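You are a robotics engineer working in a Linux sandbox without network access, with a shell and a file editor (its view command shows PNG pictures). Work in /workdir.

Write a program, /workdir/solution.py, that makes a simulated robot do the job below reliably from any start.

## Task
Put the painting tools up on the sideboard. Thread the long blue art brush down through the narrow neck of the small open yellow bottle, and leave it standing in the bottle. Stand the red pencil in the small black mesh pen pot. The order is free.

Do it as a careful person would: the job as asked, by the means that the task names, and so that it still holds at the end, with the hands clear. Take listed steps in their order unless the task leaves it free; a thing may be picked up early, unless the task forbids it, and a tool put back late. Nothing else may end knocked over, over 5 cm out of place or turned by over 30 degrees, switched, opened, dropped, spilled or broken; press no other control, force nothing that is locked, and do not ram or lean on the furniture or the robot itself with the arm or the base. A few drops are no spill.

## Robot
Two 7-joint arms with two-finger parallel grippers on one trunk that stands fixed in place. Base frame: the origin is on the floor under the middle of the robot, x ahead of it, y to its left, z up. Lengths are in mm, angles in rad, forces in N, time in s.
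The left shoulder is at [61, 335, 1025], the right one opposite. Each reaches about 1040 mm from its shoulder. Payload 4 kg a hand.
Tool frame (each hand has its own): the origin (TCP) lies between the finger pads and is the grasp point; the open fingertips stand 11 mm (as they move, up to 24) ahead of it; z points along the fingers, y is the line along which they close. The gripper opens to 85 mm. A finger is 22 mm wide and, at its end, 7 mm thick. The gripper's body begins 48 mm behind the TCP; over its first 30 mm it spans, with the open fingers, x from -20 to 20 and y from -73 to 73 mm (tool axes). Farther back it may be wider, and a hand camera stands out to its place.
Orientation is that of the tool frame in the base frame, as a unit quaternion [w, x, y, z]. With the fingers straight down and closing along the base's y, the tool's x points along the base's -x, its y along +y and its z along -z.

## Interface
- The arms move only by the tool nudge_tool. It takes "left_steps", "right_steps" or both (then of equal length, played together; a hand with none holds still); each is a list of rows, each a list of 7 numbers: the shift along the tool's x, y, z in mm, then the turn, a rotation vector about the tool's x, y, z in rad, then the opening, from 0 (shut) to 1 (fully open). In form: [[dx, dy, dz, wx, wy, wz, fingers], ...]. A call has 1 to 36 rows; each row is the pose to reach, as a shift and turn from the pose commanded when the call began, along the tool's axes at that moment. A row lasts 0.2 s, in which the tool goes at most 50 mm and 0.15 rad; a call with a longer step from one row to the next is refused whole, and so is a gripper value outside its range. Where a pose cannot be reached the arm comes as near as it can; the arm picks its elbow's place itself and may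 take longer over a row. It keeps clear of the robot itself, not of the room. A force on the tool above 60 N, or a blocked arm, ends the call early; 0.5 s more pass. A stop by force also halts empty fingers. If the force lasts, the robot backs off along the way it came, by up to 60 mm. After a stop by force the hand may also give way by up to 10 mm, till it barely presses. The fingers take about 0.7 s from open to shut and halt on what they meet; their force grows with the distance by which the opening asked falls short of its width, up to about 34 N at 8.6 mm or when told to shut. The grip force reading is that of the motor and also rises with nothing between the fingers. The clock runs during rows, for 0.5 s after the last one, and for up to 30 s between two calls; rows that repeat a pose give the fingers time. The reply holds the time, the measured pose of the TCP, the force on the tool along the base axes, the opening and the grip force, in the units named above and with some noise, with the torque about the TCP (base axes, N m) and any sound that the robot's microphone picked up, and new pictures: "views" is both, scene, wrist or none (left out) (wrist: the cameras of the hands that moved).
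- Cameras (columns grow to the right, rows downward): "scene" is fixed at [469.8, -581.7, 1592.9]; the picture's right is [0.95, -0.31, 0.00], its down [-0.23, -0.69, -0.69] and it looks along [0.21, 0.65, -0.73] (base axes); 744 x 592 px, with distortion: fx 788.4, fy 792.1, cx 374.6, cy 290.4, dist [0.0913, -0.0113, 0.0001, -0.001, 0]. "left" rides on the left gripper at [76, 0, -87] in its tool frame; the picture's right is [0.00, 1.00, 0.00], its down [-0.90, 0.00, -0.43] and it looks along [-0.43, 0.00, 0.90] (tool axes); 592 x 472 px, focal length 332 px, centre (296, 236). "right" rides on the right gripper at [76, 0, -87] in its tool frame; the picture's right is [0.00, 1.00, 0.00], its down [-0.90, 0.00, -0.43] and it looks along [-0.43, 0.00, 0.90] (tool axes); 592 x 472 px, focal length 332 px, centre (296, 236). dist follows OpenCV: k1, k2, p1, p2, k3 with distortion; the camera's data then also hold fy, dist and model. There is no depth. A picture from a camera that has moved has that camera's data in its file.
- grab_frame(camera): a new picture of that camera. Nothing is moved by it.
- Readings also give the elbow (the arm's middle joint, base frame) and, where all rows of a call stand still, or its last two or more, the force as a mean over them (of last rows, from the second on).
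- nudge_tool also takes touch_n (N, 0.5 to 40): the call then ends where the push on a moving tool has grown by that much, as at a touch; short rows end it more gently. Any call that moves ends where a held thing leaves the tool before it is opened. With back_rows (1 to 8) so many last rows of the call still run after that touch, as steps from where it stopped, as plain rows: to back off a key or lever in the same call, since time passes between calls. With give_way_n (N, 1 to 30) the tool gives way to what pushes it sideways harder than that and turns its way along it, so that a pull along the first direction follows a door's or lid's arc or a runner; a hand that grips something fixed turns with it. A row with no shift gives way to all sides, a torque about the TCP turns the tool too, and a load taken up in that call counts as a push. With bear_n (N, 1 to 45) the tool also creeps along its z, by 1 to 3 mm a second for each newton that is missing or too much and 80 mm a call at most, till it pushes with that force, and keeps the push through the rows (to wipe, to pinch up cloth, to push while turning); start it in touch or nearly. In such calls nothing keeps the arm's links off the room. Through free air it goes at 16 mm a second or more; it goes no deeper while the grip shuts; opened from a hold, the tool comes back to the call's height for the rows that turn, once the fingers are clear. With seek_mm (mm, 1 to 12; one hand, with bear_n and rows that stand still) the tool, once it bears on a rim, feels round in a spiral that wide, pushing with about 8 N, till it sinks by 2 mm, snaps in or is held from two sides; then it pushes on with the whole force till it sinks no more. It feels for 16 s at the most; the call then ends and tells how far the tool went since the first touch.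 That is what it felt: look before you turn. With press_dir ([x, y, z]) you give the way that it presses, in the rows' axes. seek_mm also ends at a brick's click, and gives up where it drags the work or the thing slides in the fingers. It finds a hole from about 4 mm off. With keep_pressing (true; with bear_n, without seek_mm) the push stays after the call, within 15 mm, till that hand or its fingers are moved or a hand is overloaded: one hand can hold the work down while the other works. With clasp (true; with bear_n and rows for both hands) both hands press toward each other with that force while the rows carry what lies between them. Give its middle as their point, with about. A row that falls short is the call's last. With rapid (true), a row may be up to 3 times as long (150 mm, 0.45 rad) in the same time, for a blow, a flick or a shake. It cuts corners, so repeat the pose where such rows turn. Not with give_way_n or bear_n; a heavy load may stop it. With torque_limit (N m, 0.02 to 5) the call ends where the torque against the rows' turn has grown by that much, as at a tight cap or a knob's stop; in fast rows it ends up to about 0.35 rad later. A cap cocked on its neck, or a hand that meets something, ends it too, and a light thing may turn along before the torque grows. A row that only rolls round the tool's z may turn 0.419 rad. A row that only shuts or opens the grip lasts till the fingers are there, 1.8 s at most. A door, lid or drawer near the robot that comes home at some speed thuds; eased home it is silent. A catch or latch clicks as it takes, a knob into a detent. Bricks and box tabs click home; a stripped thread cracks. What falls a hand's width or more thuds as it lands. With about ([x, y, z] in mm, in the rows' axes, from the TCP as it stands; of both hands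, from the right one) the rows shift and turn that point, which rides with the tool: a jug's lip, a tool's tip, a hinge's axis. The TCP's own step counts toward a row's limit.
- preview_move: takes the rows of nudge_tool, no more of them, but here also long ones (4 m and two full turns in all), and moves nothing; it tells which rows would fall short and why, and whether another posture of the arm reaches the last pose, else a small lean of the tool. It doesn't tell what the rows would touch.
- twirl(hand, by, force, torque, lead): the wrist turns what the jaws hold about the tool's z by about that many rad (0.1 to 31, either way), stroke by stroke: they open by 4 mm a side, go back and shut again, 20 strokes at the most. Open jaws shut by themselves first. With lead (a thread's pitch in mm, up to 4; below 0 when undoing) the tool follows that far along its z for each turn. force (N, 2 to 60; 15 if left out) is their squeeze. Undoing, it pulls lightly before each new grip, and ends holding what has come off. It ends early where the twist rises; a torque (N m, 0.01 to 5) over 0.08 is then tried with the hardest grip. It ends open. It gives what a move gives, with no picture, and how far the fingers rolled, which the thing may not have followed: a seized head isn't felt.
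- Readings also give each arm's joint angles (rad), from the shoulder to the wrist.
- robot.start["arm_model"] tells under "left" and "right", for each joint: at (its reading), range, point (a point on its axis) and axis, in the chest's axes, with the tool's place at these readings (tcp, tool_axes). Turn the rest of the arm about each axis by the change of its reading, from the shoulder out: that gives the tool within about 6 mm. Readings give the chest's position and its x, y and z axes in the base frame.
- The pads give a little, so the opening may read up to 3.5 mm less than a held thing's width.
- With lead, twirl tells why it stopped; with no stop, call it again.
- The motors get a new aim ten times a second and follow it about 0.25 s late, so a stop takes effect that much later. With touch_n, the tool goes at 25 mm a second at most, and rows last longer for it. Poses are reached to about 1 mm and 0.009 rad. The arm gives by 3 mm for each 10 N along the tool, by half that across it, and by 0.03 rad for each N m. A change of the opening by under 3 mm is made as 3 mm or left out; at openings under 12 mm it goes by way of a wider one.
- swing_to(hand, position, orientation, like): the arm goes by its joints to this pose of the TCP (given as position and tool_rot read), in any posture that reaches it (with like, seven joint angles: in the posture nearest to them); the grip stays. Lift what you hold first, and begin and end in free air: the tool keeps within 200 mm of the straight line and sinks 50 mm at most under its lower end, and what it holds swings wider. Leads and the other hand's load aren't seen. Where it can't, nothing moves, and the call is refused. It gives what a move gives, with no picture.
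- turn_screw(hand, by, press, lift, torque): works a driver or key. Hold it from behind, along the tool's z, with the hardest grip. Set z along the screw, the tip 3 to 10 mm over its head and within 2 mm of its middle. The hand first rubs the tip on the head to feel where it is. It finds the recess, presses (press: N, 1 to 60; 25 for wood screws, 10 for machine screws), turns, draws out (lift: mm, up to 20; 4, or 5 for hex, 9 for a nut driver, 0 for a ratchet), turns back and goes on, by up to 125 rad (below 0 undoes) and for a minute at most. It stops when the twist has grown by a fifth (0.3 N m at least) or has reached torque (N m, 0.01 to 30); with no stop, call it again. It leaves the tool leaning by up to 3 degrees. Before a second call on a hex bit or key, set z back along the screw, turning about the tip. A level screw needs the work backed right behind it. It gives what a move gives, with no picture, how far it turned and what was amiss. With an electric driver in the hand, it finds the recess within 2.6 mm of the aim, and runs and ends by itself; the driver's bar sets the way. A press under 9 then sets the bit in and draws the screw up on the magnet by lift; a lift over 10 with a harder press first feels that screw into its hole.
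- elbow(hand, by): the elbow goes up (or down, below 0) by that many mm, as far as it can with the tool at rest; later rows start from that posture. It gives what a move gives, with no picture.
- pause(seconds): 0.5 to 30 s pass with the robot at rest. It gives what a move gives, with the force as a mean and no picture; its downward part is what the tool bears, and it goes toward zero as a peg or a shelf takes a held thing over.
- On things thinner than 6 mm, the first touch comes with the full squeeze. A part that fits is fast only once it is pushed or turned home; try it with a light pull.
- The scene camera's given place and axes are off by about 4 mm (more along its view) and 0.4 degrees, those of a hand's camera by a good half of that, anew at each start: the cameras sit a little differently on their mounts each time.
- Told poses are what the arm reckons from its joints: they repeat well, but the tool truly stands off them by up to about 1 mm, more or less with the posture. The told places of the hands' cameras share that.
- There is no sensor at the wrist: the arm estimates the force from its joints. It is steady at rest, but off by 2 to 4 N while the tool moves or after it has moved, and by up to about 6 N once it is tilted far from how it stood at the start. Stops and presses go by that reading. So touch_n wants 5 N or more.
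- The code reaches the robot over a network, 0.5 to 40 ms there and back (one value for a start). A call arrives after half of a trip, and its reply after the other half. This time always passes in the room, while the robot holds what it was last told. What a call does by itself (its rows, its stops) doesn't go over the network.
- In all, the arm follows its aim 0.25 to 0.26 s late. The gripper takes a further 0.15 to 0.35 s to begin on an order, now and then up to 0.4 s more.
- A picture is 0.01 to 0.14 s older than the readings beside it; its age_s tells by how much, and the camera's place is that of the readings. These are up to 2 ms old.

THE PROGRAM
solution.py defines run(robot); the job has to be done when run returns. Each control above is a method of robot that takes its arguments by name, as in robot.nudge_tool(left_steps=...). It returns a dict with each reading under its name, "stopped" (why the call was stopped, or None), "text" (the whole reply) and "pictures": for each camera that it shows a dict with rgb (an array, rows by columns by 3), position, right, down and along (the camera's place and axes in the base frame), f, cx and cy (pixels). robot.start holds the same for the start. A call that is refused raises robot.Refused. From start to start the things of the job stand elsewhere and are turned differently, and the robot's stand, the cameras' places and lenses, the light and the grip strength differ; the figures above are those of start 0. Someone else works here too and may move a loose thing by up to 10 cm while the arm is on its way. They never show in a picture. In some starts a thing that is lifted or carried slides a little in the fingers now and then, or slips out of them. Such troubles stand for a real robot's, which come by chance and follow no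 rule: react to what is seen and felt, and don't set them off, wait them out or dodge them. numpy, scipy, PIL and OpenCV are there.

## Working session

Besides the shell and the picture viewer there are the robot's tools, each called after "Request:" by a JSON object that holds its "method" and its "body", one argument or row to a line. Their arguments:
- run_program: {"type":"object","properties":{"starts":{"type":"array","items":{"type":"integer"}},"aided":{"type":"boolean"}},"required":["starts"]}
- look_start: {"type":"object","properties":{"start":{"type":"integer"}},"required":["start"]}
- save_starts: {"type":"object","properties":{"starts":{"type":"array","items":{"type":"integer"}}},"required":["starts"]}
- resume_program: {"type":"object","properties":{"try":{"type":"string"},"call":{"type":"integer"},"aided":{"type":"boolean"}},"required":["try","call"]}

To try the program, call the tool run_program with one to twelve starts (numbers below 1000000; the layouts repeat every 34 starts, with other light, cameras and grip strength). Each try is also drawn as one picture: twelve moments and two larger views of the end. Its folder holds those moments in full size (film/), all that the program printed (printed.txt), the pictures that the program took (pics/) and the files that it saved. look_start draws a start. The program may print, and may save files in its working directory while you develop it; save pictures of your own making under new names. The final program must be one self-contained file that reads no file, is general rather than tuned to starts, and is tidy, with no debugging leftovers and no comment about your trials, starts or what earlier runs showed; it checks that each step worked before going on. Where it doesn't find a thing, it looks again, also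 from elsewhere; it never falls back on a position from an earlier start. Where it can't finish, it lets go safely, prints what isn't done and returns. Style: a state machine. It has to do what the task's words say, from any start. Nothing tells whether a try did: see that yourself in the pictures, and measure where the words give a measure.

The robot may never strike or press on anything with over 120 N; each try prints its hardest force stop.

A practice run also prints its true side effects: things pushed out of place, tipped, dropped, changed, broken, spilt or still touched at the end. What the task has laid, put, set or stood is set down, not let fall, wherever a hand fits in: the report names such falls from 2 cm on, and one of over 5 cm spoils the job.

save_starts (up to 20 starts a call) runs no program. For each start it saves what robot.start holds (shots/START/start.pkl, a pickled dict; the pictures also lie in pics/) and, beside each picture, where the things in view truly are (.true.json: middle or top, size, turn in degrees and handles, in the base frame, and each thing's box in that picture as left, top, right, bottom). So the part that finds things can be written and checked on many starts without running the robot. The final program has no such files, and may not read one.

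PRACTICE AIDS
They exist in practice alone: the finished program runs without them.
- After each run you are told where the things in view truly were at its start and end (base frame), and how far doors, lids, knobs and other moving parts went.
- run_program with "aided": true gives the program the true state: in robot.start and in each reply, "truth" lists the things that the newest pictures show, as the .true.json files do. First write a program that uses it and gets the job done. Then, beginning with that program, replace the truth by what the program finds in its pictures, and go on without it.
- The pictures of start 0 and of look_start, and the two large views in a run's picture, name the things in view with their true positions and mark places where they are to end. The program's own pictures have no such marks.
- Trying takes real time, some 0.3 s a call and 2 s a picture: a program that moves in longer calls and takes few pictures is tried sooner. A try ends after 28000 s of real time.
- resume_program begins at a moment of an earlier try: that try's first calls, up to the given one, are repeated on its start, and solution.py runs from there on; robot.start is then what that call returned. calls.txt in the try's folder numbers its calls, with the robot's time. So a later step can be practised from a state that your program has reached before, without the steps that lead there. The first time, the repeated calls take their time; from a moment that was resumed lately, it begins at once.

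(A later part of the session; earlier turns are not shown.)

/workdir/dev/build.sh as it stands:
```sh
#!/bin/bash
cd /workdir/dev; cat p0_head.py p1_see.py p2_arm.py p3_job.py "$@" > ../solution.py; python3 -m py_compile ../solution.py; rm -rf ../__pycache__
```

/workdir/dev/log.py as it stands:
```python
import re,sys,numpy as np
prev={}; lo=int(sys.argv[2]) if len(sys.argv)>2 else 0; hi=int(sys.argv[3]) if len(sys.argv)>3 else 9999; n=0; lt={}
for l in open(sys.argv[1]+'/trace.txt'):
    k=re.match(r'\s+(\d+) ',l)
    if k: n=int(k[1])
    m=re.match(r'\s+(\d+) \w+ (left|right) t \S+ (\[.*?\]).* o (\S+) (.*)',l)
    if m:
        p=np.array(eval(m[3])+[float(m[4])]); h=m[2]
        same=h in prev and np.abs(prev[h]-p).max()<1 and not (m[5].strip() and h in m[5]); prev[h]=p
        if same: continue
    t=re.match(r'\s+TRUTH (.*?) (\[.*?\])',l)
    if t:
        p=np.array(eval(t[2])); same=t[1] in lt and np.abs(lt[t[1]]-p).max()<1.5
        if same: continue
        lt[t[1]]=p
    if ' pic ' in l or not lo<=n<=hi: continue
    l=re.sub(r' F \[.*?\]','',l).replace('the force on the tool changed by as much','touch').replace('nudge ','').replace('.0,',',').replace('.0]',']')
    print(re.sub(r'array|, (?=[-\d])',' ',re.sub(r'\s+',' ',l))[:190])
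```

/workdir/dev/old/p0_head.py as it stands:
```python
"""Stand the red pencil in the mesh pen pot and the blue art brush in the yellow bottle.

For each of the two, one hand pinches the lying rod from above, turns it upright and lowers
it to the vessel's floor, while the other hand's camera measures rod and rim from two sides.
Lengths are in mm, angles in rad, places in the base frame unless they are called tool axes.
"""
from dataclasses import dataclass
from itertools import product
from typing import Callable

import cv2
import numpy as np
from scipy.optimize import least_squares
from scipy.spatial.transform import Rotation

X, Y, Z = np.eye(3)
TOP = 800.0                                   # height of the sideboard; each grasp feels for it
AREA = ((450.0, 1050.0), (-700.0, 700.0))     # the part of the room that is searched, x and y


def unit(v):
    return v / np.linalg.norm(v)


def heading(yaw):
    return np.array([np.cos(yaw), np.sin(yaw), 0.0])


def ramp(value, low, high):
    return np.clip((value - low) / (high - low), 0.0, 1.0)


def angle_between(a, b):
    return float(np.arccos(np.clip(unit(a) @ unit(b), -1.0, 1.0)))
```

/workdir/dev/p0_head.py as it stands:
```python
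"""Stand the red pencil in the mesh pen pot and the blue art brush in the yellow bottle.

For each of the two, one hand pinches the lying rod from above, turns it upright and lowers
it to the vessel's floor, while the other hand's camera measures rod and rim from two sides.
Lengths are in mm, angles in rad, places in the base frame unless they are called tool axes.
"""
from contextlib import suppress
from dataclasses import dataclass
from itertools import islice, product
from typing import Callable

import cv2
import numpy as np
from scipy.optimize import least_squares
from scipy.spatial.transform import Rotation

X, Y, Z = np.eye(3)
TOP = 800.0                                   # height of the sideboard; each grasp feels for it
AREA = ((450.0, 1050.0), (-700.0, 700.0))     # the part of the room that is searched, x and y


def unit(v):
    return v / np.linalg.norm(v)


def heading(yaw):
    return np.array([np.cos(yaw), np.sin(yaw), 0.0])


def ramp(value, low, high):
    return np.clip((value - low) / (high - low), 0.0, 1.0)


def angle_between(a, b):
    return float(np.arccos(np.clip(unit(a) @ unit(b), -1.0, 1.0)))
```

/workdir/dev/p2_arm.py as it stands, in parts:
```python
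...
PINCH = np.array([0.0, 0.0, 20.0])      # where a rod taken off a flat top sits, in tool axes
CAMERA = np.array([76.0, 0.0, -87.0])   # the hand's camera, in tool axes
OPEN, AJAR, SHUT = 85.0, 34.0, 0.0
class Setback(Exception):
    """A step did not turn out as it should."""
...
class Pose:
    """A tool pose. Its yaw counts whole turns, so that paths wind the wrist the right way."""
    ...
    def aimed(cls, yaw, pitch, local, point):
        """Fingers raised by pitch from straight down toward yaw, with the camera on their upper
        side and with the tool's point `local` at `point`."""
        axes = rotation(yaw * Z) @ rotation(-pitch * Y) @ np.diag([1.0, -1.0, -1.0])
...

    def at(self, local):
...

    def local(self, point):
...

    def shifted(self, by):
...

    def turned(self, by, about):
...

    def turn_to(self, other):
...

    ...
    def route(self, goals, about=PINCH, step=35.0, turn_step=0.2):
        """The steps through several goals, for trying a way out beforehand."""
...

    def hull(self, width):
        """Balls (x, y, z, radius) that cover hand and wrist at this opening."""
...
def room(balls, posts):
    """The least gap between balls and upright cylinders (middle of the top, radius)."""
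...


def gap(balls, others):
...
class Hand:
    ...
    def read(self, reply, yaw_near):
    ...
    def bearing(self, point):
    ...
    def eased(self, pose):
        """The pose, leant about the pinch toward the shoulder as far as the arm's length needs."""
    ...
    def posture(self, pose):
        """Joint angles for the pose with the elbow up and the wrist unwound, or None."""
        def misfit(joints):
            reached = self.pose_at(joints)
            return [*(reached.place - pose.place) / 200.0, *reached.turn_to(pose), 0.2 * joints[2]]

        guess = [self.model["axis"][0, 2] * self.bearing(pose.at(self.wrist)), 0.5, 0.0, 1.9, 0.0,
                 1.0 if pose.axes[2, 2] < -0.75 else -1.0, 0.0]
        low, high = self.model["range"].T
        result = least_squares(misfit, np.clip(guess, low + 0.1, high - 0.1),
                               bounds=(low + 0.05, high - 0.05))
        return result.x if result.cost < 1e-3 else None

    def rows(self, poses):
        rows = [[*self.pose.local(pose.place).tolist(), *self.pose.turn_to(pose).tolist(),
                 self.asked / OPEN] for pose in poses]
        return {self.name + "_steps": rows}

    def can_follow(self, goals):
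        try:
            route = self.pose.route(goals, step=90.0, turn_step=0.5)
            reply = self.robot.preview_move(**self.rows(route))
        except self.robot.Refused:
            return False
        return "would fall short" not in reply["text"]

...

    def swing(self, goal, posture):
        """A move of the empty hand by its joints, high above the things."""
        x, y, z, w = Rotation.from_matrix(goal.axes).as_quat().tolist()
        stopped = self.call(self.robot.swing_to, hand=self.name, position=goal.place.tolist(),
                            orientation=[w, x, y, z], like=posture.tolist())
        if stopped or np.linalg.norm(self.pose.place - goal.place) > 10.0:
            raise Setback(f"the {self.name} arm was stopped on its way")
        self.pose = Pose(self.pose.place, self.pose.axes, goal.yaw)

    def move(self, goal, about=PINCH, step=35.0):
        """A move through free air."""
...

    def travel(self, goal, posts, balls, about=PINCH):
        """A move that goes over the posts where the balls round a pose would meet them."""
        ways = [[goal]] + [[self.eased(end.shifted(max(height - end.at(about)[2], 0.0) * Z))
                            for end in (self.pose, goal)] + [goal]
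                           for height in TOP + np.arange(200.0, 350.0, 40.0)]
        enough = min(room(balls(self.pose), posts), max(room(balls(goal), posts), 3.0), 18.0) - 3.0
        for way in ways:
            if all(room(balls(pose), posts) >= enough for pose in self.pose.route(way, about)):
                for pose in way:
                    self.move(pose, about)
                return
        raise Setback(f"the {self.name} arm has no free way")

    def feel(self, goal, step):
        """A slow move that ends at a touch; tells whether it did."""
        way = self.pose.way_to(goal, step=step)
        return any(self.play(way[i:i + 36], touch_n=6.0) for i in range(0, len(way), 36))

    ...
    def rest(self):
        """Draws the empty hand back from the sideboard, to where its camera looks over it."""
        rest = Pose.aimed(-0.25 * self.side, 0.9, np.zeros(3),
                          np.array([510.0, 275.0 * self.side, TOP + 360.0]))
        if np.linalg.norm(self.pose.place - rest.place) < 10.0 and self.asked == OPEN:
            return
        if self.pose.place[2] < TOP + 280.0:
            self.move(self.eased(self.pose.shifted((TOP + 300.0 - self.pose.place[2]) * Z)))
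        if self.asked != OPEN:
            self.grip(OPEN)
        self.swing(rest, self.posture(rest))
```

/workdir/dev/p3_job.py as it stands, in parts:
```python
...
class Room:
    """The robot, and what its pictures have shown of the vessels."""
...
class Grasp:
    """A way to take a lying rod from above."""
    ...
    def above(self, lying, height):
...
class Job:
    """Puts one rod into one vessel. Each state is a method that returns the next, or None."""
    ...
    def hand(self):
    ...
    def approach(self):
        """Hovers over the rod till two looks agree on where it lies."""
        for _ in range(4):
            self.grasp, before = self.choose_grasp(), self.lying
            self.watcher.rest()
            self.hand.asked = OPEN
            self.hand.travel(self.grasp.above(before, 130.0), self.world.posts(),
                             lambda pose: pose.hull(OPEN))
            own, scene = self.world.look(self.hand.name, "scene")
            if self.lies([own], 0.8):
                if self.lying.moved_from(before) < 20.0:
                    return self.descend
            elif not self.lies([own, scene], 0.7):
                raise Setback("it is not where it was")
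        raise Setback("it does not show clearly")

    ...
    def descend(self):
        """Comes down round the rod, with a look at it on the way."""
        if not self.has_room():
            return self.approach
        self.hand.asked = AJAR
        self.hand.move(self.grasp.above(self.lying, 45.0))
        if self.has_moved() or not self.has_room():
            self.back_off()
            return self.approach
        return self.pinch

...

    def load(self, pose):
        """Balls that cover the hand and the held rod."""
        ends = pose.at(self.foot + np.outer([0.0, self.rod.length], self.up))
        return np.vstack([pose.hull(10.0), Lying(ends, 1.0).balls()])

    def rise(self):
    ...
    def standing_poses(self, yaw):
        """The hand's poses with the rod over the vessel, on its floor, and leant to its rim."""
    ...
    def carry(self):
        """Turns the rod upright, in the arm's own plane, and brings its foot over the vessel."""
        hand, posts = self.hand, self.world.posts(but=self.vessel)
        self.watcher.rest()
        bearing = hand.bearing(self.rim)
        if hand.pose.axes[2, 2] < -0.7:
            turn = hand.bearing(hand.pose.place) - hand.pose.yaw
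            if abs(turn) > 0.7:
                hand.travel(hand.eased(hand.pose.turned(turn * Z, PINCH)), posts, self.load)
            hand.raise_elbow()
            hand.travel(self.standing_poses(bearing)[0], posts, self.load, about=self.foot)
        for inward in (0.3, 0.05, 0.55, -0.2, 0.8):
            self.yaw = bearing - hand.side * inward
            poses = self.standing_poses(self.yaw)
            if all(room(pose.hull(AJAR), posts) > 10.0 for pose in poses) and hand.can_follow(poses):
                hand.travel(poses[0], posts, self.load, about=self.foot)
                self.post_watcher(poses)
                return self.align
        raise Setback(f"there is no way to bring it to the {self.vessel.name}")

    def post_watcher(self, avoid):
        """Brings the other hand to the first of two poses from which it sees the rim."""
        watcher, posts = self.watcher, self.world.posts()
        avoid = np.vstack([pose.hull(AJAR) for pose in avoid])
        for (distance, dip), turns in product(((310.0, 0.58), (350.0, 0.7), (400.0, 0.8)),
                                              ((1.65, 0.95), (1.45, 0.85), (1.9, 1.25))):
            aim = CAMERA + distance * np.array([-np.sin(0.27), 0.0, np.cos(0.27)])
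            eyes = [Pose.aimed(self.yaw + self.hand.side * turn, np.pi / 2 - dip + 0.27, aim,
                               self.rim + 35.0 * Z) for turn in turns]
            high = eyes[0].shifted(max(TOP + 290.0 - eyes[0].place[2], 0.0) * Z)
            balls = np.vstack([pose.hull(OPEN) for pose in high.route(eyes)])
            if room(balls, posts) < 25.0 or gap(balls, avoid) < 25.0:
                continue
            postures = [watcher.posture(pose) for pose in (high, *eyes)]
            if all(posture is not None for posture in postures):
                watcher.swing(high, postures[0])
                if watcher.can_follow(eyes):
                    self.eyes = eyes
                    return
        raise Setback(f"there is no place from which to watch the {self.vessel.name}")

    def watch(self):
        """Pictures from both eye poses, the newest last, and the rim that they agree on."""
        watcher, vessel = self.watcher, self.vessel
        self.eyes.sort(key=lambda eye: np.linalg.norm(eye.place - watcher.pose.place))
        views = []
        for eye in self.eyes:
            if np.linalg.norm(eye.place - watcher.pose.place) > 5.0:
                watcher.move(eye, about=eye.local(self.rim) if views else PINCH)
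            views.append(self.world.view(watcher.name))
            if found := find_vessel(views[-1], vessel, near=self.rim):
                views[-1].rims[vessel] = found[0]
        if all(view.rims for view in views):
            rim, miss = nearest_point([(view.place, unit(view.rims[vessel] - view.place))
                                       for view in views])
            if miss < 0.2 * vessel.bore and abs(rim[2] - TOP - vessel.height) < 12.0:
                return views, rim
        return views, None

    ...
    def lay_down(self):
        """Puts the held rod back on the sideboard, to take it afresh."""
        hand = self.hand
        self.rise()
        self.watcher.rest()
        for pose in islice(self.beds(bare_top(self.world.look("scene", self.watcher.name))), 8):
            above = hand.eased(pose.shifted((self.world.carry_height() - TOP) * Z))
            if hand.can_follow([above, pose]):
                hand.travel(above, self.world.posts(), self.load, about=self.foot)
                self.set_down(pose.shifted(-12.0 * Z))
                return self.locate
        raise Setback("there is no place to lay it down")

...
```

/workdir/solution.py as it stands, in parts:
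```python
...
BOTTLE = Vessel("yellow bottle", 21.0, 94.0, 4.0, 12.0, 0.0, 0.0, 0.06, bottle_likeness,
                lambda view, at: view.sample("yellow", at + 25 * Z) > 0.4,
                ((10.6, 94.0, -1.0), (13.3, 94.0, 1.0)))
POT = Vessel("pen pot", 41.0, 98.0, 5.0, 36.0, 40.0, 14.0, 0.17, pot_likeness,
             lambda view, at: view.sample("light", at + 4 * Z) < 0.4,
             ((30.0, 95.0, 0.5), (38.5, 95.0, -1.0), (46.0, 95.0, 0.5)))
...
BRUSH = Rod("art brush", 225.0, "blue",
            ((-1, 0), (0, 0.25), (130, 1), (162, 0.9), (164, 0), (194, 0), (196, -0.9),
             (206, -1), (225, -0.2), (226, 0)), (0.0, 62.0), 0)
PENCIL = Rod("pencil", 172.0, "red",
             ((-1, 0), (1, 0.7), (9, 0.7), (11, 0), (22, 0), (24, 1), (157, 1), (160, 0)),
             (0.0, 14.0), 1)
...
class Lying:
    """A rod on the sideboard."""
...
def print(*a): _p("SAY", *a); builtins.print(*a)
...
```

```bash
cd /workdir; python3 dev/sum.py runs/007* | cut -c1-600; python3 dev/log.py runs/007_start6 18 125 | grep -v -e nearest -e find_ -e TRUTH | cut -c1-130 | head -90
```

```text
007_start10 PICK PUT (0.96) PICK PUT (1.00) chk (1.00) chk (1.00)
     t 187.7 n 117 elbow 338 507 1204 q5 1.5 [('pen', '78', '[804.0, 974.0]'), ('art', '83', '[804.0, 1029.0]')]
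007_start2 PICK PUT (0.96) PICK PUT (1.00) chk (1.00) chk (1.00)
     t 184.5 n 117 elbow 335 489 1212 q5 1.6 [('pen', '80', '[803.0, 974.0]'), ('art', '83', '[804.0, 1029.0]')]
007_start4 PICK PUT (0.96) PICK PUT (1.00) chk (1.00) chk (1.00)
     t 185.1 n 117 elbow 337 487 1205 q5 1.5 [('pen', '80', '[803.0, 974.0]'), ('art', '74', '[804.0, 1023.0]')]
007_start5 PICK PUT (0.92) loc app des {66 art brush moved [-35 -56   0]} {68 art brush moved [-4 -8  0]} {69 art brush moved [-10 -15   0]} app des pin lif PUT (1.00) chk (1.00) chk (1.00)
     t 194.1 n 129 elbow 337 490 1218 q5 1.5 [('pen', '80', '[803.0, 974.0]'), ('art', '83', '[804.0, 1028.0]')]
007_start6 PICK PUT (0.96) PICK car ali <85 The art brush: the right arm fell short.> rec car ali <96 The art brush: the right arm fell short.> rec lay PICK car ali <139 The art brush: the right arm fell short.> rec car ali <150 The art brush: the right arm fell short.> rec lay PICK PUT (1.00) chk (1.00) chk (1.00)
     t 368.9 n 229 elbow 421 543 1133 q5 2.1 [('pen', '80', '[803.0, 974.0]'), ('art', '83', '[804.0, 1028.0]')]
007_start7 PICK PUT (0.92) PICK PUT (1.00) chk (1.00) chk (1.00)
     t 184.1 n 117 elbow 335 533 1185 q5 1.6 [('pen', '80', '[803.0, 974.0]'), ('art', '84', '[804.0, 1029.0]')]
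007_start8 PICK car <22 The pencil: it left the fingers.> rec PICK PUT (0.92) loc app des {90 art brush moved [ 38 -46   0]} app des pin lif PUT (1.00) chk (1.00) chk (1.00)
     t 224.7 n 153 elbow 336 469 1166 q5 1.5 [('pen', '79', '[803.0, 974.0]'), ('art', '83', '[804.0, 1028.0]')]
007_start9 loc app des {11 pencil moved [ 59 -13   0]} {14 pencil moved [34 -7  0]} app <33 The pencil: it does not show clearly.> rec PICK PUT (0.96) PICK PUT (1.00) chk (1.00) chk (1.00)
     t 204.6 n 147 elbow 337 606 1151 q5 1.6 [('pen', '80', '[804.0, 974.0]'), ('art', '75', '[804.0, 1023.0]')]
 19 right t 32.4 [631.6 -220.3 824.5] q [0.1 0.9 -0.1 1.3 0.1 1 2.9] el [376 -297 1300] o 7.6 
STATE pencil lift 
 20 right t 33.7 [631.6 -219.8 850.2] q [0.1 0.8 -0.1 1.3 0.1 1.1 2.9] el [368 -299 1310] o 7.6 
 21 right t 35.6 [631.1 -220.8 952.9] q [0.1 0.7 -0.2 1.1 0.1 1.3 2.9] el [339 -305 1339] o 7.6 
STATE pencil carry 
 25 right t 47.2 [722.7 -329 1068.4] q [-0.3 0.7 -0.4 2.2 -0 -1.2 0.3] el [308 -411 1355] o 7.2 
 27 right t 48.6 [724.1 -335.1 1067.8] q [-0.7 0.8 -0.6 2.1 0.6 -1 0.2] el [280 -523 1327] o 7.2 
 28 swing left t 56.0 [698.7 -133.6 1090.1] q [0.3 0.8 -0 1.2 1.7 -1 -1.3] el [358 245 1309] o 85.3 
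STATE pencil align 
 30 left t 57.3 [698.3 -134.8 1003.4] q [0.3 0.9 -0 1.2 1.6 -0.9 -1.1] el [387 242 1274] o 85.3 
 32 left t 59.9 [583.6 -207.7 1004] q [1.2 0.7 0.5 1.8 -0.1 -0.5 -0.2] el [166 67 1336] o 85.3 
 34 right t 61.2 [729.4 -324.9 1052.2] q [-0.7 0.8 -0.6 2.1 0.6 -1 0.2] el [297 -523 1314] o 7.2 
 36 left t 63.8 [699.2 -134.3 1004.1] q [0.4 0.9 0.2 1.2 1.4 -1.1 -1.1] el [377 208 1274] o 85.3 
STATE pencil enter 
 38 right t 67.4 [729.1 -325.8 1009.8] q [-0.6 0.9 -0.6 2.1 0.6 -1.1 0.3] el [324 -535 1280] o 7.2 
 40 left t 69.8 [583.3 -208.7 1005.3] q [1.3 0.8 0.6 1.8 -0 -0.5 -0.4] el [146 49 1326] o 85.3 
STATE pencil lower 
 42 right t 73.5 [743.8 -321.2 953.1] q [-0.6 1.1 -0.5 2 0.6 -1.2 0.3] el [363 -541 1227] o 7.2 
 43 right t 78.8 [742.7 -321.4 937.5] q [-0.6 1.1 -0.5 2 0.6 -1.2 0.3] el [370 -543 1212] o 7.2 stopped in row 24 (right hand): to
 45 left t 81.4 [699.1 -132.9 1003.8] q [0.5 0.9 0.3 1.2 1.4 -1.2 -1.1] el [369 181 1268] o 85.3 
STATE pencil release 
 47 right t 83.0 [765.7 -313.5 939.3] q [-0.5 1 -0.5 1.9 0.5 -0.9 0.2] el [354 -513 1264] o 6.8 
 48 right t 84.3 [765.7 -313.5 939.3] q [-0.5 1 -0.5 1.9 0.5 -0.9 0.2] el [354 -513 1264] o 15.8 
 49 right t 85.6 [765.7 -313.6 939.3] q [-0.5 1 -0.5 1.9 0.5 -0.9 0.2] el [354 -513 1264] o 33.8 
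 50 right t 87.4 [686.4 -339.3 955] q [-0.7 0.9 -0.5 2.2 0.6 -1 0.3] el [310 -536 1293] o 33.8 
STATE pencil verify 
 52 left t 89.6 [583.2 -209.3 1003.9] q [1.4 0.8 0.8 1.8 0 -0.5 -0.6] el [126 31 1313] o 85.3 
 standing_fit 0.9615384615384616 
 54 left t 91.4 [584.1 -209.8 1100.6] q [1.4 0.6 0.7 1.7 0.1 -0.3 -0.5] el [115 90 1366] o 85.3 
 55 swing left t 95.6 [510.1 275 1160.2] q [-0 -0.2 0 2.1 -0.5 0.5 0.6] el [-28 335 1436] o 85.3 
 56 right t 97.4 [686.5 -339.9 1099.8] q [-0.8 0.5 -0.7 2.1 0.6 -0.7 -0.1] el [197 -483 1392] o 33.8 
 57 right t 99.1 [686.4 -339.9 1099.7] q [-0.8 0.5 -0.7 2.1 0.6 -0.7 -0.1] el [197 -483 1392] o 85.3 
 58 swing right t 103.1 [510.2 -275 1160.1] q [-0 -0.2 -0 2.1 -0.5 0.5 0.6] el [-28 -332 1436] o 85.3 
STATE art brush locate 
 standing_fit 0.0 
STATE art brush approach 
 63 left t 107.6 [716 64.3 953.2] q [0.4 1.1 -0.2 0.4 0.2 1.6 -0.4] el [406 205 1229] o 85.3 
STATE art brush descend 
 66 left t 109.9 [722.5 71 868.7] q [0.3 1.2 -0.2 0.4 0.2 1.5 -0.4] el [429 205 1184] o 34.6 
STATE art brush pinch 
 69 left t 111.6 [723 71.6 836.5] q [0.3 1.3 -0.2 0.4 0.2 1.5 -0.4] el [438 202 1158] o 34.6 
 70 left t 115.4 [722.5 71.2 823.2] q [0.3 1.3 -0.2 0.4 0.2 1.5 -0.4] el [439 202 1156] o 34.6 stopped in row 16 (left hand): touc
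 71 left t 116.3 [723.2 71 824.6] q [0.3 1.3 -0.2 0.4 0.2 1.5 -0.4] el [439 201 1155] o 34.6 
 74 left t 118.1 [723.3 71.1 824.8] q [0.3 1.3 -0.2 0.4 0.2 1.5 -0.4] el [439 202 1155] o 9.4 
STATE art brush lift 
 75 left t 119.4 [723.2 71.5 849] q [0.3 1.2 -0.2 0.4 0.2 1.5 -0.4] el [433 204 1174] o 9.4 
 76 left t 121.3 [721.2 70.8 957.1] q [0.4 1.1 -0.2 0.4 0.2 1.6 -0.4] el [410 206 1223] o 9.4 
STATE art brush carry 
 78 left t 126.3 [701.3 -66.6 1068.1] q [1.1 0.9 0.9 1.9 0.1 -1 -0.7] el [214 32 1279] o 9.4 
 80 left t 127.6 [704.3 -62.3 1068.1] q [0.9 0.9 0.9 1.8 0.5 -1.4 -0.9] el [284 75 1273] o 9.4 
 81 swing right t 135.0 [577.9 -219.3 1089.7] q [-0.3 0.3 -0 2.1 1.4 -1 -0.7] el [177 -376 1426] o 85.3 
STATE art brush align 
 83 right t 136.3 [576.5 -219.2 1000.3] q [-0.3 0.5 -0 2.2 1.2 -1.1 -0.4] el [258 -404 1389] o 85.3 
 85 right t 138.0 [545.2 -178.7 1000.3] q [-0.2 0.5 -0.2 2.5 0.5 -1.1 0] el [241 -366 1403] o 85.3 
SAY The art brush: the right arm fell short. 
STATE art brush recover 
 86 right t 139.3 [545.1 -178.2 1100] q [-0.3 0.1 -0.3 2.4 0.8 -0.7 -0.4] el [99 -347 1443] o 85.3 
 87 swing right t 143.9 [509.5 -274.9 1160.5] q [0 -0.2 0 2.1 -0.5 0.5 0.6] el [-28 -338 1436] o 85.3 
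STATE art brush carry 
 92 swing right t 151.9 [577.6 -220 1089.9] q [-0.3 0.3 -0 2.1 1.4 -1 -0.7] el [176 -376 1427] o 85.3 
STATE art brush align 
 94 right t 153.2 [576.6 -218.2 1000.2] q [-0.3 0.5 -0 2.2 1.2 -1.1 -0.4] el [260 -401 1388] o 85.3 
 96 right t 154.9 [545.4 -177.4 1000.3] q [-0.2 0.5 -0.3 2.5 0.5 -1.1 0] el [244 -371 1401] o 85.3 
SAY The art brush: the right arm fell short. 
STATE art brush recover 
 97 right t 156.4 [545.8 -178.2 1100] q [-0.3 0.1 -0.3 2.4 0.8 -0.7 -0.4] el [101 -349 1443] o 85.3 
 98 swing right t 161.3 [510.4 -274.9 1160.5] q [0 -0.2 0 2 -0.5 0.5 0.6] el [-28 -336 1436] o 85.3 
STATE art brush lay_down 
 104 left t 166.1 [699 40.8 957] q [0.6 1.1 1.1 0.4 2.1 -1.7 -2.6] el [381 120 1199] o 9.4 
 105 left t 173.8 [699.8 40.6 869] q [0.7 1.2 1.1 0.6 2.1 -1.6 -2.5] el [381 95 1162] o 9.4 
 106 left t 178.5 [700.2 39.7 824.9] q [0.6 1.3 1.1 0.6 2.1 -1.6 -2.5] el [389 92 1135] o 9.4 stopped in row 21 (left hand): touch
 107 left t 179.4 [699.7 39.7 826.3] q [0.6 1.3 1.1 0.6 2.1 -1.6 -2.5] el [389 92 1135] o 9.4 
 108 left t 180.8 [699.8 39.7 826.3] q [0.6 1.3 1.1 0.5 2.1 -1.6 -2.5] el [392 95 1133] o 33.8 
 109 left t 182.4 [699.2 40.2 911] q [0.6 1.2 1.1 0.5 2.1 -1.7 -2.6] el [385 109 1176] o 33.8 
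STATE art brush locate 
 110 left t 184.4 [695.7 43.3 1100.1] q [0.6 0.9 1.2 0.4 2.1 -1.7 -2.6] el [345 146 1274] o 33.8 
 111 left t 186.1 [695.9 42.9 1099.5] q [0.6 0.9 1.2 0.4 2.1 -1.7 -2.6] el [345 145 1274] o 85.3 
 112 swing left t 196.1 [510 275.2 1160.5] q [0 -0.2 0 2.1 -0.5 0.5 0.6] el [-28 336 1436] o 85.3 
 standing_fit 0.0 
STATE art brush approach 
 117 left t 200.4 [697.4 40.5 954] q [0.4 1 -0.1 0.5 0 1.6 0.3] el [396 194 1239] o 85.3 
STATE art brush descend 
 120 left t 202.8 [699.4 40 868.9] q [0.4 1.2 -0.1 0.4 0.1 1.5 0.4] el [416 178 1190] o 33.8 
STATE art brush pinch 
 123 left t 204.6 [698.9 40.5 835.6] q [0.4 1.2 -0.1 0.5 0 1.5 0.4] el [420 180 1182] o 33.8 
 124 left t 208.2 [699.2 40.4 823.3] q [0.4 1.2 -0.1 0.5 0.1 1.4 0.4] el [421 179 1180] o 33.8 stopped in row 16 (left hand): touc
 125 left t 209.2 [699.3 40.2 824.3] q [0.4 1.2 -0.1 0.5 0.1 1.4 0.4] el [421 179 1180] o 33.8 
```

```bash
cd /workdir; python3 dev/log.py runs/007_start9 8 75 | grep -v -e nearest -e find_raised | cut -c1-130 | head -75
```

```text
 8 right t 21.8 [632.5 -173.1 953.5] q [0.3 0.7 0.1 1 -0.1 1.3 2.9] el [335 -248 1333] o 85.3 
 find_lying ([[596.4 -170.8], [768.4 -171]] 0.99) 
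STATE pencil descend 
 11 right t 23.9 [633.5 -171 868.8] q [0.3 0.8 0.1 1.2 -0.1 1.1 2.9] el [356 -243 1310] o 33.5 
 TRUTH pencil [739 -183 804] 0.0 0 [800 808] 
 TRUTH pencil [743 -184 804] 0.0 0 [800 808] 
 find_lying ([[648.6 -181.9], [820.6 -181.4]] 0.96) 
 14 right t 26.0 [633.8 -170.8 954] q [0.3 0.8 0.1 1 -0.1 1.3 2.9] el [335 -247 1332] o 33.5 
 TRUTH pencil [777 -191 804] 0.0 0 [800 808] 
STATE pencil approach 
 16 right t 27.4 [633.2 -171.1 954.3] q [0.3 0.8 0.1 1 -0.1 1.4 2.9] el [337 -247 1331] o 85.3 
 find_lying ([[692.6 -191.7], [864.6 -191.9]] 0.96) 
 19 preview right hand would fall short: row 7 (row 7: joint 4 at its end (1 is at the shoulder); short by 27.0 mm and 5.201 rad; 
 21 right t 30.3 [832.4 -192.1 952.8] q [0.2 1.1 0.1 0.4 -0 1.3 3] el [422 -258 1227] o 85.3 
 find_lying ([[736.1 -191.3], [908.1 -191.2]] 0.62) 
 find_lying ([[736.1 -191.3], [908.1 -191.2]] 0.62) 
 find_lying ([[693.1 -193.7], [865.1 -192.9]] 0.88) 
 24 preview right hand would fall short: row 1 2 3 4 5 6 7 8 (row 1: joint 4 at its end (1 is at the shoulder); short by 3.0 mm an
 26 right t 32.0 [834.2 -193.5 953.3] q [0.2 1.1 0.1 0.4 -0 1.3 3] el [423 -258 1224] o 85.3 
 find_lying ([[891.8 -191.5], [719.8 -191.2]] 0.61) 
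 find_lying ([[891.8 -191.5], [719.8 -191.2]] 0.61) 
 find_lying ([[692.9 -193.7], [864.9 -192.9]] 0.89) 
 29 preview right hand would fall short: row 1 2 3 4 5 6 7 8 (row 1: joint 4 at its end (1 is at the shoulder); short by 4.0 mm an
 31 right t 33.6 [832.8 -193.8 952.8] q [0.2 1.1 0.1 0.5 -0 1.3 3] el [419 -260 1233] o 85.3 
 find_lying ([[878.1 -191.5], [706.1 -191.2]] 0.61) 
 find_lying ([[878.1 -191.5], [706.1 -191.2]] 0.61) 
 find_lying ([[693.2 -193.8], [865.2 -192.9]] 0.88) 
SAY The pencil: it does not show clearly. 
STATE pencil recover 
STATE pencil locate 
 34 right t 35.8 [829.7 -193.5 1099.1] q [0.2 0.9 0.1 0.5 -0 1.3 3] el [373 -261 1297] o 85.3 
 35 swing right t 43.3 [509.9 -275.2 1160.1] q [0 -0.2 0 2.1 -0.5 0.5 0.6] el [-28 -337 1436] o 85.3 
 standing_fit 0.11538461538461539 
 find_lying ([[692.7 -193.8], [864.7 -193]] 0.89) 
 find_lying ([[689.8 -185.4], [861.8 -186.5]] 0.98) 
 find_lying ([[690.5 -189.1], [862.5 -189.1]] 0.97) 
STATE pencil approach 
 40 right t 47.8 [834.2 -186.6 952] q [0.2 1.1 0 0.4 0.1 1.3 -0.2] el [425 -261 1222] o 85.3 
 find_lying ([[690.8 -189.6], [862.8 -189.7]] 0.99) 
STATE pencil descend 
 43 right t 50.1 [835.9 -190.1 868.7] q [0.2 1.2 -0 0.4 0 1.2 -0.2] el [444 -261 1182] o 33.5 
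 find_lying ([[691.2 -189.5], [863.2 -189.4]] 0.92) 
STATE pencil pinch 
 46 right t 51.9 [837.1 -189.5 835.4] q [0.2 1.2 0 0.4 0 1.2 -0.2] el [451 -259 1164] o 33.5 
 47 right t 55.5 [836.9 -189.3 824.4] q [0.2 1.2 0 0.4 0 1.2 -0.2] el [452 -258 1160] o 34.1 stopped in row 15 (right hand): touch
 48 right t 56.4 [837.1 -189.1 825.5] q [0.2 1.2 0 0.5 0 1.2 -0.2] el [451 -258 1161] o 33.5 
 find_lying ([[691.8 -189.5], [863.8 -189.6]] 0.62) 
 51 right t 58.5 [837.2 -189.8 825.7] q [0.2 1.2 -0 0.4 0 1.2 -0.2] el [452 -261 1160] o 7.5 
STATE pencil lift 
 52 right t 59.8 [836.5 -189.7 849.9] q [0.2 1.2 -0 0.5 0 1.2 -0.2] el [446 -261 1179] o 7.5 
 TRUTH pencil [776 -190 827] 0.0 1 [821 832] 
 53 right t 61.8 [834.9 -189.1 956.7] q [0.2 1.1 0 0.5 0 1.3 -0.2] el [421 -263 1230] o 7.5 
 TRUTH pencil [777 -189 929] 0.0 5 [917 941] 
STATE pencil carry 
 55 right t 66.2 [729.2 -273.3 1079.6] q [0.5 0.9 0.5 2.1 -0.1 -1.6 -0.4] el [359 -186 1284] o 6.8 
 TRUTH pencil [753 -271 1020] -104.0 91 [934 1106] 
 57 right t 67.5 [732.8 -280.7 1078.9] q [0.3 0.9 0.6 2 0.3 -1.8 -0.6] el [392 -244 1269] o 6.8 
 TRUTH pencil [755 -272 1019] -75.0 90 [933 1105] 
 58 swing left t 74.8 [690.4 -81.8 1090.2] q [0.2 0.7 0 1.3 1.6 -0.9 -1.2] el [334 269 1338] o 85.3 
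STATE pencil align 
 60 left t 76.1 [691.6 -81.2 1003.3] q [0.2 0.9 -0 1.4 1.5 -0.9 -0.9] el [372 268 1300] o 85.3 
 62 left t 79.0 [582.8 -166.3 1003.6] q [1.2 0.7 0.5 1.9 -0.3 -0.6 -0.1] el [158 75 1345] o 85.3 
 64 right t 80.2 [728.8 -278.2 1064.2] q [0.3 1 0.6 2 0.3 -1.8 -0.6] el [400 -244 1257] o 6.8 
 TRUTH pencil [751 -270 1004] -89.0 90 [918 1090] 
 66 left t 82.8 [690.2 -82 1004] q [0.3 0.9 0.2 1.4 1.4 -1.1 -0.9] el [361 227 1300] o 85.3 
STATE pencil enter 
 68 right t 86.4 [729.3 -280.4 1019.5] q [0.2 1.1 0.6 2 0.3 -1.9 -0.5] el [425 -246 1216] o 6.8 
 TRUTH pencil [752 -273 960] -161.0 90 [874 1046] 
 70 left t 88.8 [582.4 -166.1 1004.1] q [1.3 0.7 0.7 1.9 -0.2 -0.6 -0.4] el [134 52 1332] o 85.3 
STATE pencil lower 
 72 right t 92.5 [742.8 -273.2 963.4] q [0.2 1.2 0.5 1.9 0.2 -1.9 -0.5] el [447 -243 1165] o 6.8 
 TRUTH pencil [765 -266 903] 55.0 90 [817 989] 
 73 right t 97.1 [742.7 -272.6 950.1] q [0.2 1.3 0.5 1.9 0.2 -1.9 -0.5] el [452 -246 1151] o 6.8 stopped in row 20 (right hand): t
 TRUTH pencil [765 -265 890] -27.0 90 [804 976] 
 75 left t 99.5 [691 -80.9 1003.7] q [0.5 0.9 0.4 1.4 1.3 -1.2 -1] el [353 191 1293] o 85.3 
```

```bash
cd /workdir/dev; python3 - <<'E'
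s=open('p2_arm.py').read()
a=s.index('    def rows(self, poses):'); b=s.index('    def can_follow')
s=s[:a]+'''    def rows(self, poses):
        """The poses as rows for this hand; their turns run on past half a turn."""
        rows, last = [], np.zeros(3)
        for pose in poses:
            turn = self.pose.turn_to(pose)
            if np.linalg.norm(turn - last) > np.pi:
                turn -= 2 * np.pi * unit(turn)
            rows.append([*self.pose.local(pose.place).tolist(), *turn.tolist(), self.asked / OPEN])
            last = turn
        return {self.name + "_steps": rows}

'''+s[b:]
s=s.replace('''        result = least_squares(misfit, np.clip(guess, low + 0.1, high - 0.1),
                               bounds=(low + 0.05, high - 0.05))
        return result.x if result.cost < 1e-3 else None
''','''        result = least_squares(misfit, np.clip(guess, low + 0.25, high - 0.25),
                               bounds=(low + 0.2, high - 0.2))
        return result.x if result.cost < 3e-4 else None
''')
open('p2_arm.py','w').write(s)
s=open('p3_job.py').read()
a=s.index('    def post_watcher'); b=s.index('    def watch(self)')
s=s[:a]+'''    def eye_pairs(self):
        """Pairs of poses from which the other hand sees the rim, clear of hand and vessels."""
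        posts = self.world.posts()
        avoid = np.vstack([pose.hull(AJAR) for pose in self.standing_poses(self.yaw)])
        for (distance, dip), turns in product(((310.0, 0.58), (300.0, 0.8), (380.0, 0.8)),
                                              ((1.65, 0.95), (1.45, 0.85), (1.9, 1.25), (2.2, 1.55))):
            aim = CAMERA + distance * np.array([-np.sin(0.27), 0.0, np.cos(0.27)])
            eyes = [Pose.aimed(self.yaw + self.hand.side * turn, np.pi / 2 - dip + 0.27, aim,
                               self.rim + 35.0 * Z) for turn in turns]
            high = eyes[0].shifted(max(TOP + 290.0 - eyes[0].place[2], 0.0) * Z)
            balls = np.vstack([pose.hull(OPEN) for pose in high.route(eyes)])
            if (room(balls, posts) > 25.0 and gap(balls, avoid) > 25.0
                    and all(self.watcher.posture(pose) is not None for pose in (high, *eyes))):
                yield high, eyes

    def post_watcher(self):
        watcher = self.watcher
        for high, self.eyes in self.eye_pairs():
            watcher.swing(high)
            if watcher.can_follow(self.eyes):
                return
        raise Setback(f"there is no place from which to watch the {self.vessel.name}")

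'''+s[b:]
s=s.replace("self.post_watcher(poses)","self.post_watcher()")
s=s.replace('''            self.hand.travel(self.grasp.above(before, 130.0), self.world.posts(),
                             lambda pose: pose.hull(OPEN))
''','''            outlook = replace(self.grasp, hold=max(self.grasp.hold, self.rod.length - 100.0))
            self.hand.travel(outlook.above(before, 130.0), self.world.posts())
''')
s=s.replace('''        self.hand.move(self.grasp.above(self.lying, 45.0))
''','''        self.hand.travel(self.grasp.above(self.lying, 45.0), self.world.posts())
''')
s=s.replace('''    def load(self, pose):
        """Balls that cover the hand and the held rod."""
        ends = pose.at(self.foot + np.outer([0.0, self.rod.length], self.up))
        return np.vstack([pose.hull(10.0), Lying(ends, 1.0).balls()])
''','''    def convey(self, goal, about):
        """Moves the held rod past or over what stands on the sideboard."""
        load = self.foot + np.linspace(0.0, self.rod.length, 16)[:, None] * self.up
        self.hand.travel(goal, self.world.posts(), about, load)
''')
s=s.replace("hand.travel(hand.eased(hand.pose.turned(turn * Z, PINCH)), posts, self.load)","self.convey(hand.eased(hand.pose.turned(turn * Z, PINCH)), PINCH)")
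s=s.replace("hand.travel(self.standing_poses(bearing)[0], posts, self.load, about=self.foot)","self.convey(self.standing_poses(bearing)[0], self.foot)")
s=s.replace("hand.travel(poses[0], posts, self.load, about=self.foot)","self.convey(poses[0], self.foot)")
s=s.replace("hand.travel(above, self.world.posts(), self.load, about=self.foot)","self.convey(above, self.foot)")
open('p3_job.py','w').write(s)
s=open('p2_arm.py').read()
a=s.index('    def travel'); b=s.index('    def feel')
s=s[:a]+'''    def travel(self, goal, posts, about=PINCH, load=()):
        """A move that goes over the posts where hand or load (points in tool axes) would meet them."""
        def free(pose):
            carried = [(*pose.at(point), 5.0) for point in load]
            return room(np.vstack([pose.hull(self.asked), *carried]), posts)

        ways = [[goal]] + [[self.eased(end.shifted(max(height - end.at(about)[2], 0.0) * Z))
                            for end in (self.pose, goal)] + [goal]
                           for height in TOP + np.arange(150.0, 350.0, 45.0)]
        enough = min(free(self.pose), max(free(goal), 3.0), 18.0) - 3.0
        for way in ways:
            if all(free(pose) >= enough for pose in self.pose.route(way, about)):
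                for pose in way:
                    self.move(pose, about)
                return
        raise Setback(f"the {self.name} arm has no free way")

'''+s[b:]
s=s.replace('''    def swing(self, goal, posture):
        """A move of the empty hand by its joints, high above the things."""
''','''    def swing(self, goal):
        """A move of the empty hand by its joints, high above the things."""
        posture = self.posture(goal)
        if posture is None:
            raise Setback(f"the {self.name} arm does not reach there")
''').replace("self.swing(rest, self.posture(rest))","self.swing(rest)")
open('p2_arm.py','w').write(s)
s=open('p0_head.py').read()
s=s.replace('import dataclass','import dataclass, replace')
open('p0_head.py','w').write(s)
E
./build.sh; cat > t_eyes.py <<'E'
import sys,pickle,time
exec(open('/workdir/solution.py').read().split('# ---- DEV ONLY')[0])
class R: start=pickle.load(open('/workdir/shots/0/start.pkl','rb'))
print(np.round(R.start['arm_model']['left']['range'],2).tolist())
w=Room(R)
for rod,ves,ys in ((BRUSH,BOTTLE,range(-200,241,55)),(PENCIL,POT,range(-420,41,57))):
  for h in w.hands:
    print(rod.name,h.name,list(ys))
    for x in (620,680,740,800,860):
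        out=[]
        for y in ys:
            j=Job(w,rod,ves); w.rims={ves:np.array([x,y,TOP+ves.height])}
            j.grasp=Grasp(h,0,135,0); j.foot=PINCH-135*X; j.up=X
            j.yaw=h.bearing(j.rim)-h.side*0.3
            ok=all(h.posture(p) is not None for p in j.standing_poses(j.yaw))
            e=next(j.eye_pairs(),None)
            out.append(('' if ok else '!')+('none' if e is None else '%.2f/%d'%(abs(e[1][0].yaw-j.yaw),e[1][0].place[2]-800)))
        print('  ',x,' '.join('%9s'%o for o in out))
E
time python3 t_eyes.py
```

```text
[[-3.05, 3.05], [-2.2, 2.2], [-3.05, 3.05], [0.03, 2.53], [-3.05, 3.05], [-2.04, 2.04], [-3.05, 3.05]]
art brush left [-200, -145, -90, -35, 20, 75, 130, 185, 240]
   620  1.65/292  1.65/292  1.65/292  1.65/292  1.65/234  1.65/234  1.65/199 !1.65/199 !1.65/199
   680  2.20/234  1.65/234  1.65/234  1.65/234  1.65/199  1.65/199  1.65/199  1.65/199  1.65/199
   740  2.20/199  2.20/199  2.20/199  1.65/199  1.65/199  1.65/199  1.65/199  1.65/199  1.65/199
   800  1.45/199  1.45/199  1.65/199  1.65/199  1.65/199  1.65/199  1.65/199  1.65/199  1.65/199
   860  1.65/199  1.65/199  1.65/199  1.65/199  1.65/199  1.65/199  1.65/199  1.65/199  1.65/199
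art brush right [-200, -145, -90, -35, 20, 75, 130, 185, 240]
   620 !1.65/199 !1.65/199  1.65/234  1.65/234  1.65/234  1.65/292  1.65/292  1.65/292      none
   680  1.65/199  1.65/199  1.65/199  1.65/199  1.65/234  1.65/234  1.65/234  2.20/234  2.20/234
   740  1.65/199  1.65/199  1.65/199  1.65/199  1.65/199  2.20/199  2.20/199  2.20/199  2.20/199
   800  1.65/199  1.65/199  1.65/199  1.65/199  1.65/199  1.65/199  1.65/199  1.45/199  2.20/199
   860  1.65/199  1.65/199  1.65/199  1.65/199  1.65/199  1.65/199  1.65/199  1.65/199  1.65/199
pencil left [-420, -363, -306, -249, -192, -135, -78, -21, 36]
   620  2.20/238  2.20/296  2.20/296      none  1.65/296  1.65/296  1.65/296  1.65/238  1.65/238
   680  2.20/203  2.20/238  2.20/238  2.20/238  2.20/238  1.65/238  1.65/238  1.65/238  1.65/203
   740 !2.20/203  2.20/203  2.20/203  2.20/203  2.20/203  2.20/203  2.20/203  1.65/203  1.65/203
   800 !1.90/203 !1.65/238  2.20/203  2.20/203  1.45/203  1.65/203  1.65/203  1.65/203  1.65/203
   860 !1.65/203 !1.65/203 !1.65/203  1.65/203  1.65/203  1.65/203  1.65/203  1.65/203  1.65/203
pencil right [-420, -363, -306, -249, -192, -135, -78, -21, 36]
   620 !1.65/203 !1.65/203 !1.65/203 !1.65/203 !1.65/203  1.65/203  1.65/238  1.65/238  1.65/238
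   680  1.65/203  1.65/203  1.65/203  1.65/203  1.65/203  1.65/203  1.65/203  1.65/203  1.65/238
   740  1.65/203  1.65/203  1.65/203  1.65/203  1.65/203  1.65/203  1.65/203  1.65/203  1.65/203
   800  1.45/203  1.65/203  1.65/203  1.65/203  1.65/203  1.65/203  1.65/203  1.65/203  1.65/203
   860  1.45/203  1.45/203  1.65/203  1.65/203  1.65/203  1.65/203  1.65/203  1.65/203  1.65/203
real	0m40.725s
user	0m40.609s
sys	0m0.118s
```

```bash
cd /workdir/dev; ./build.sh p9_dev.py
```

```text
(no output)
```

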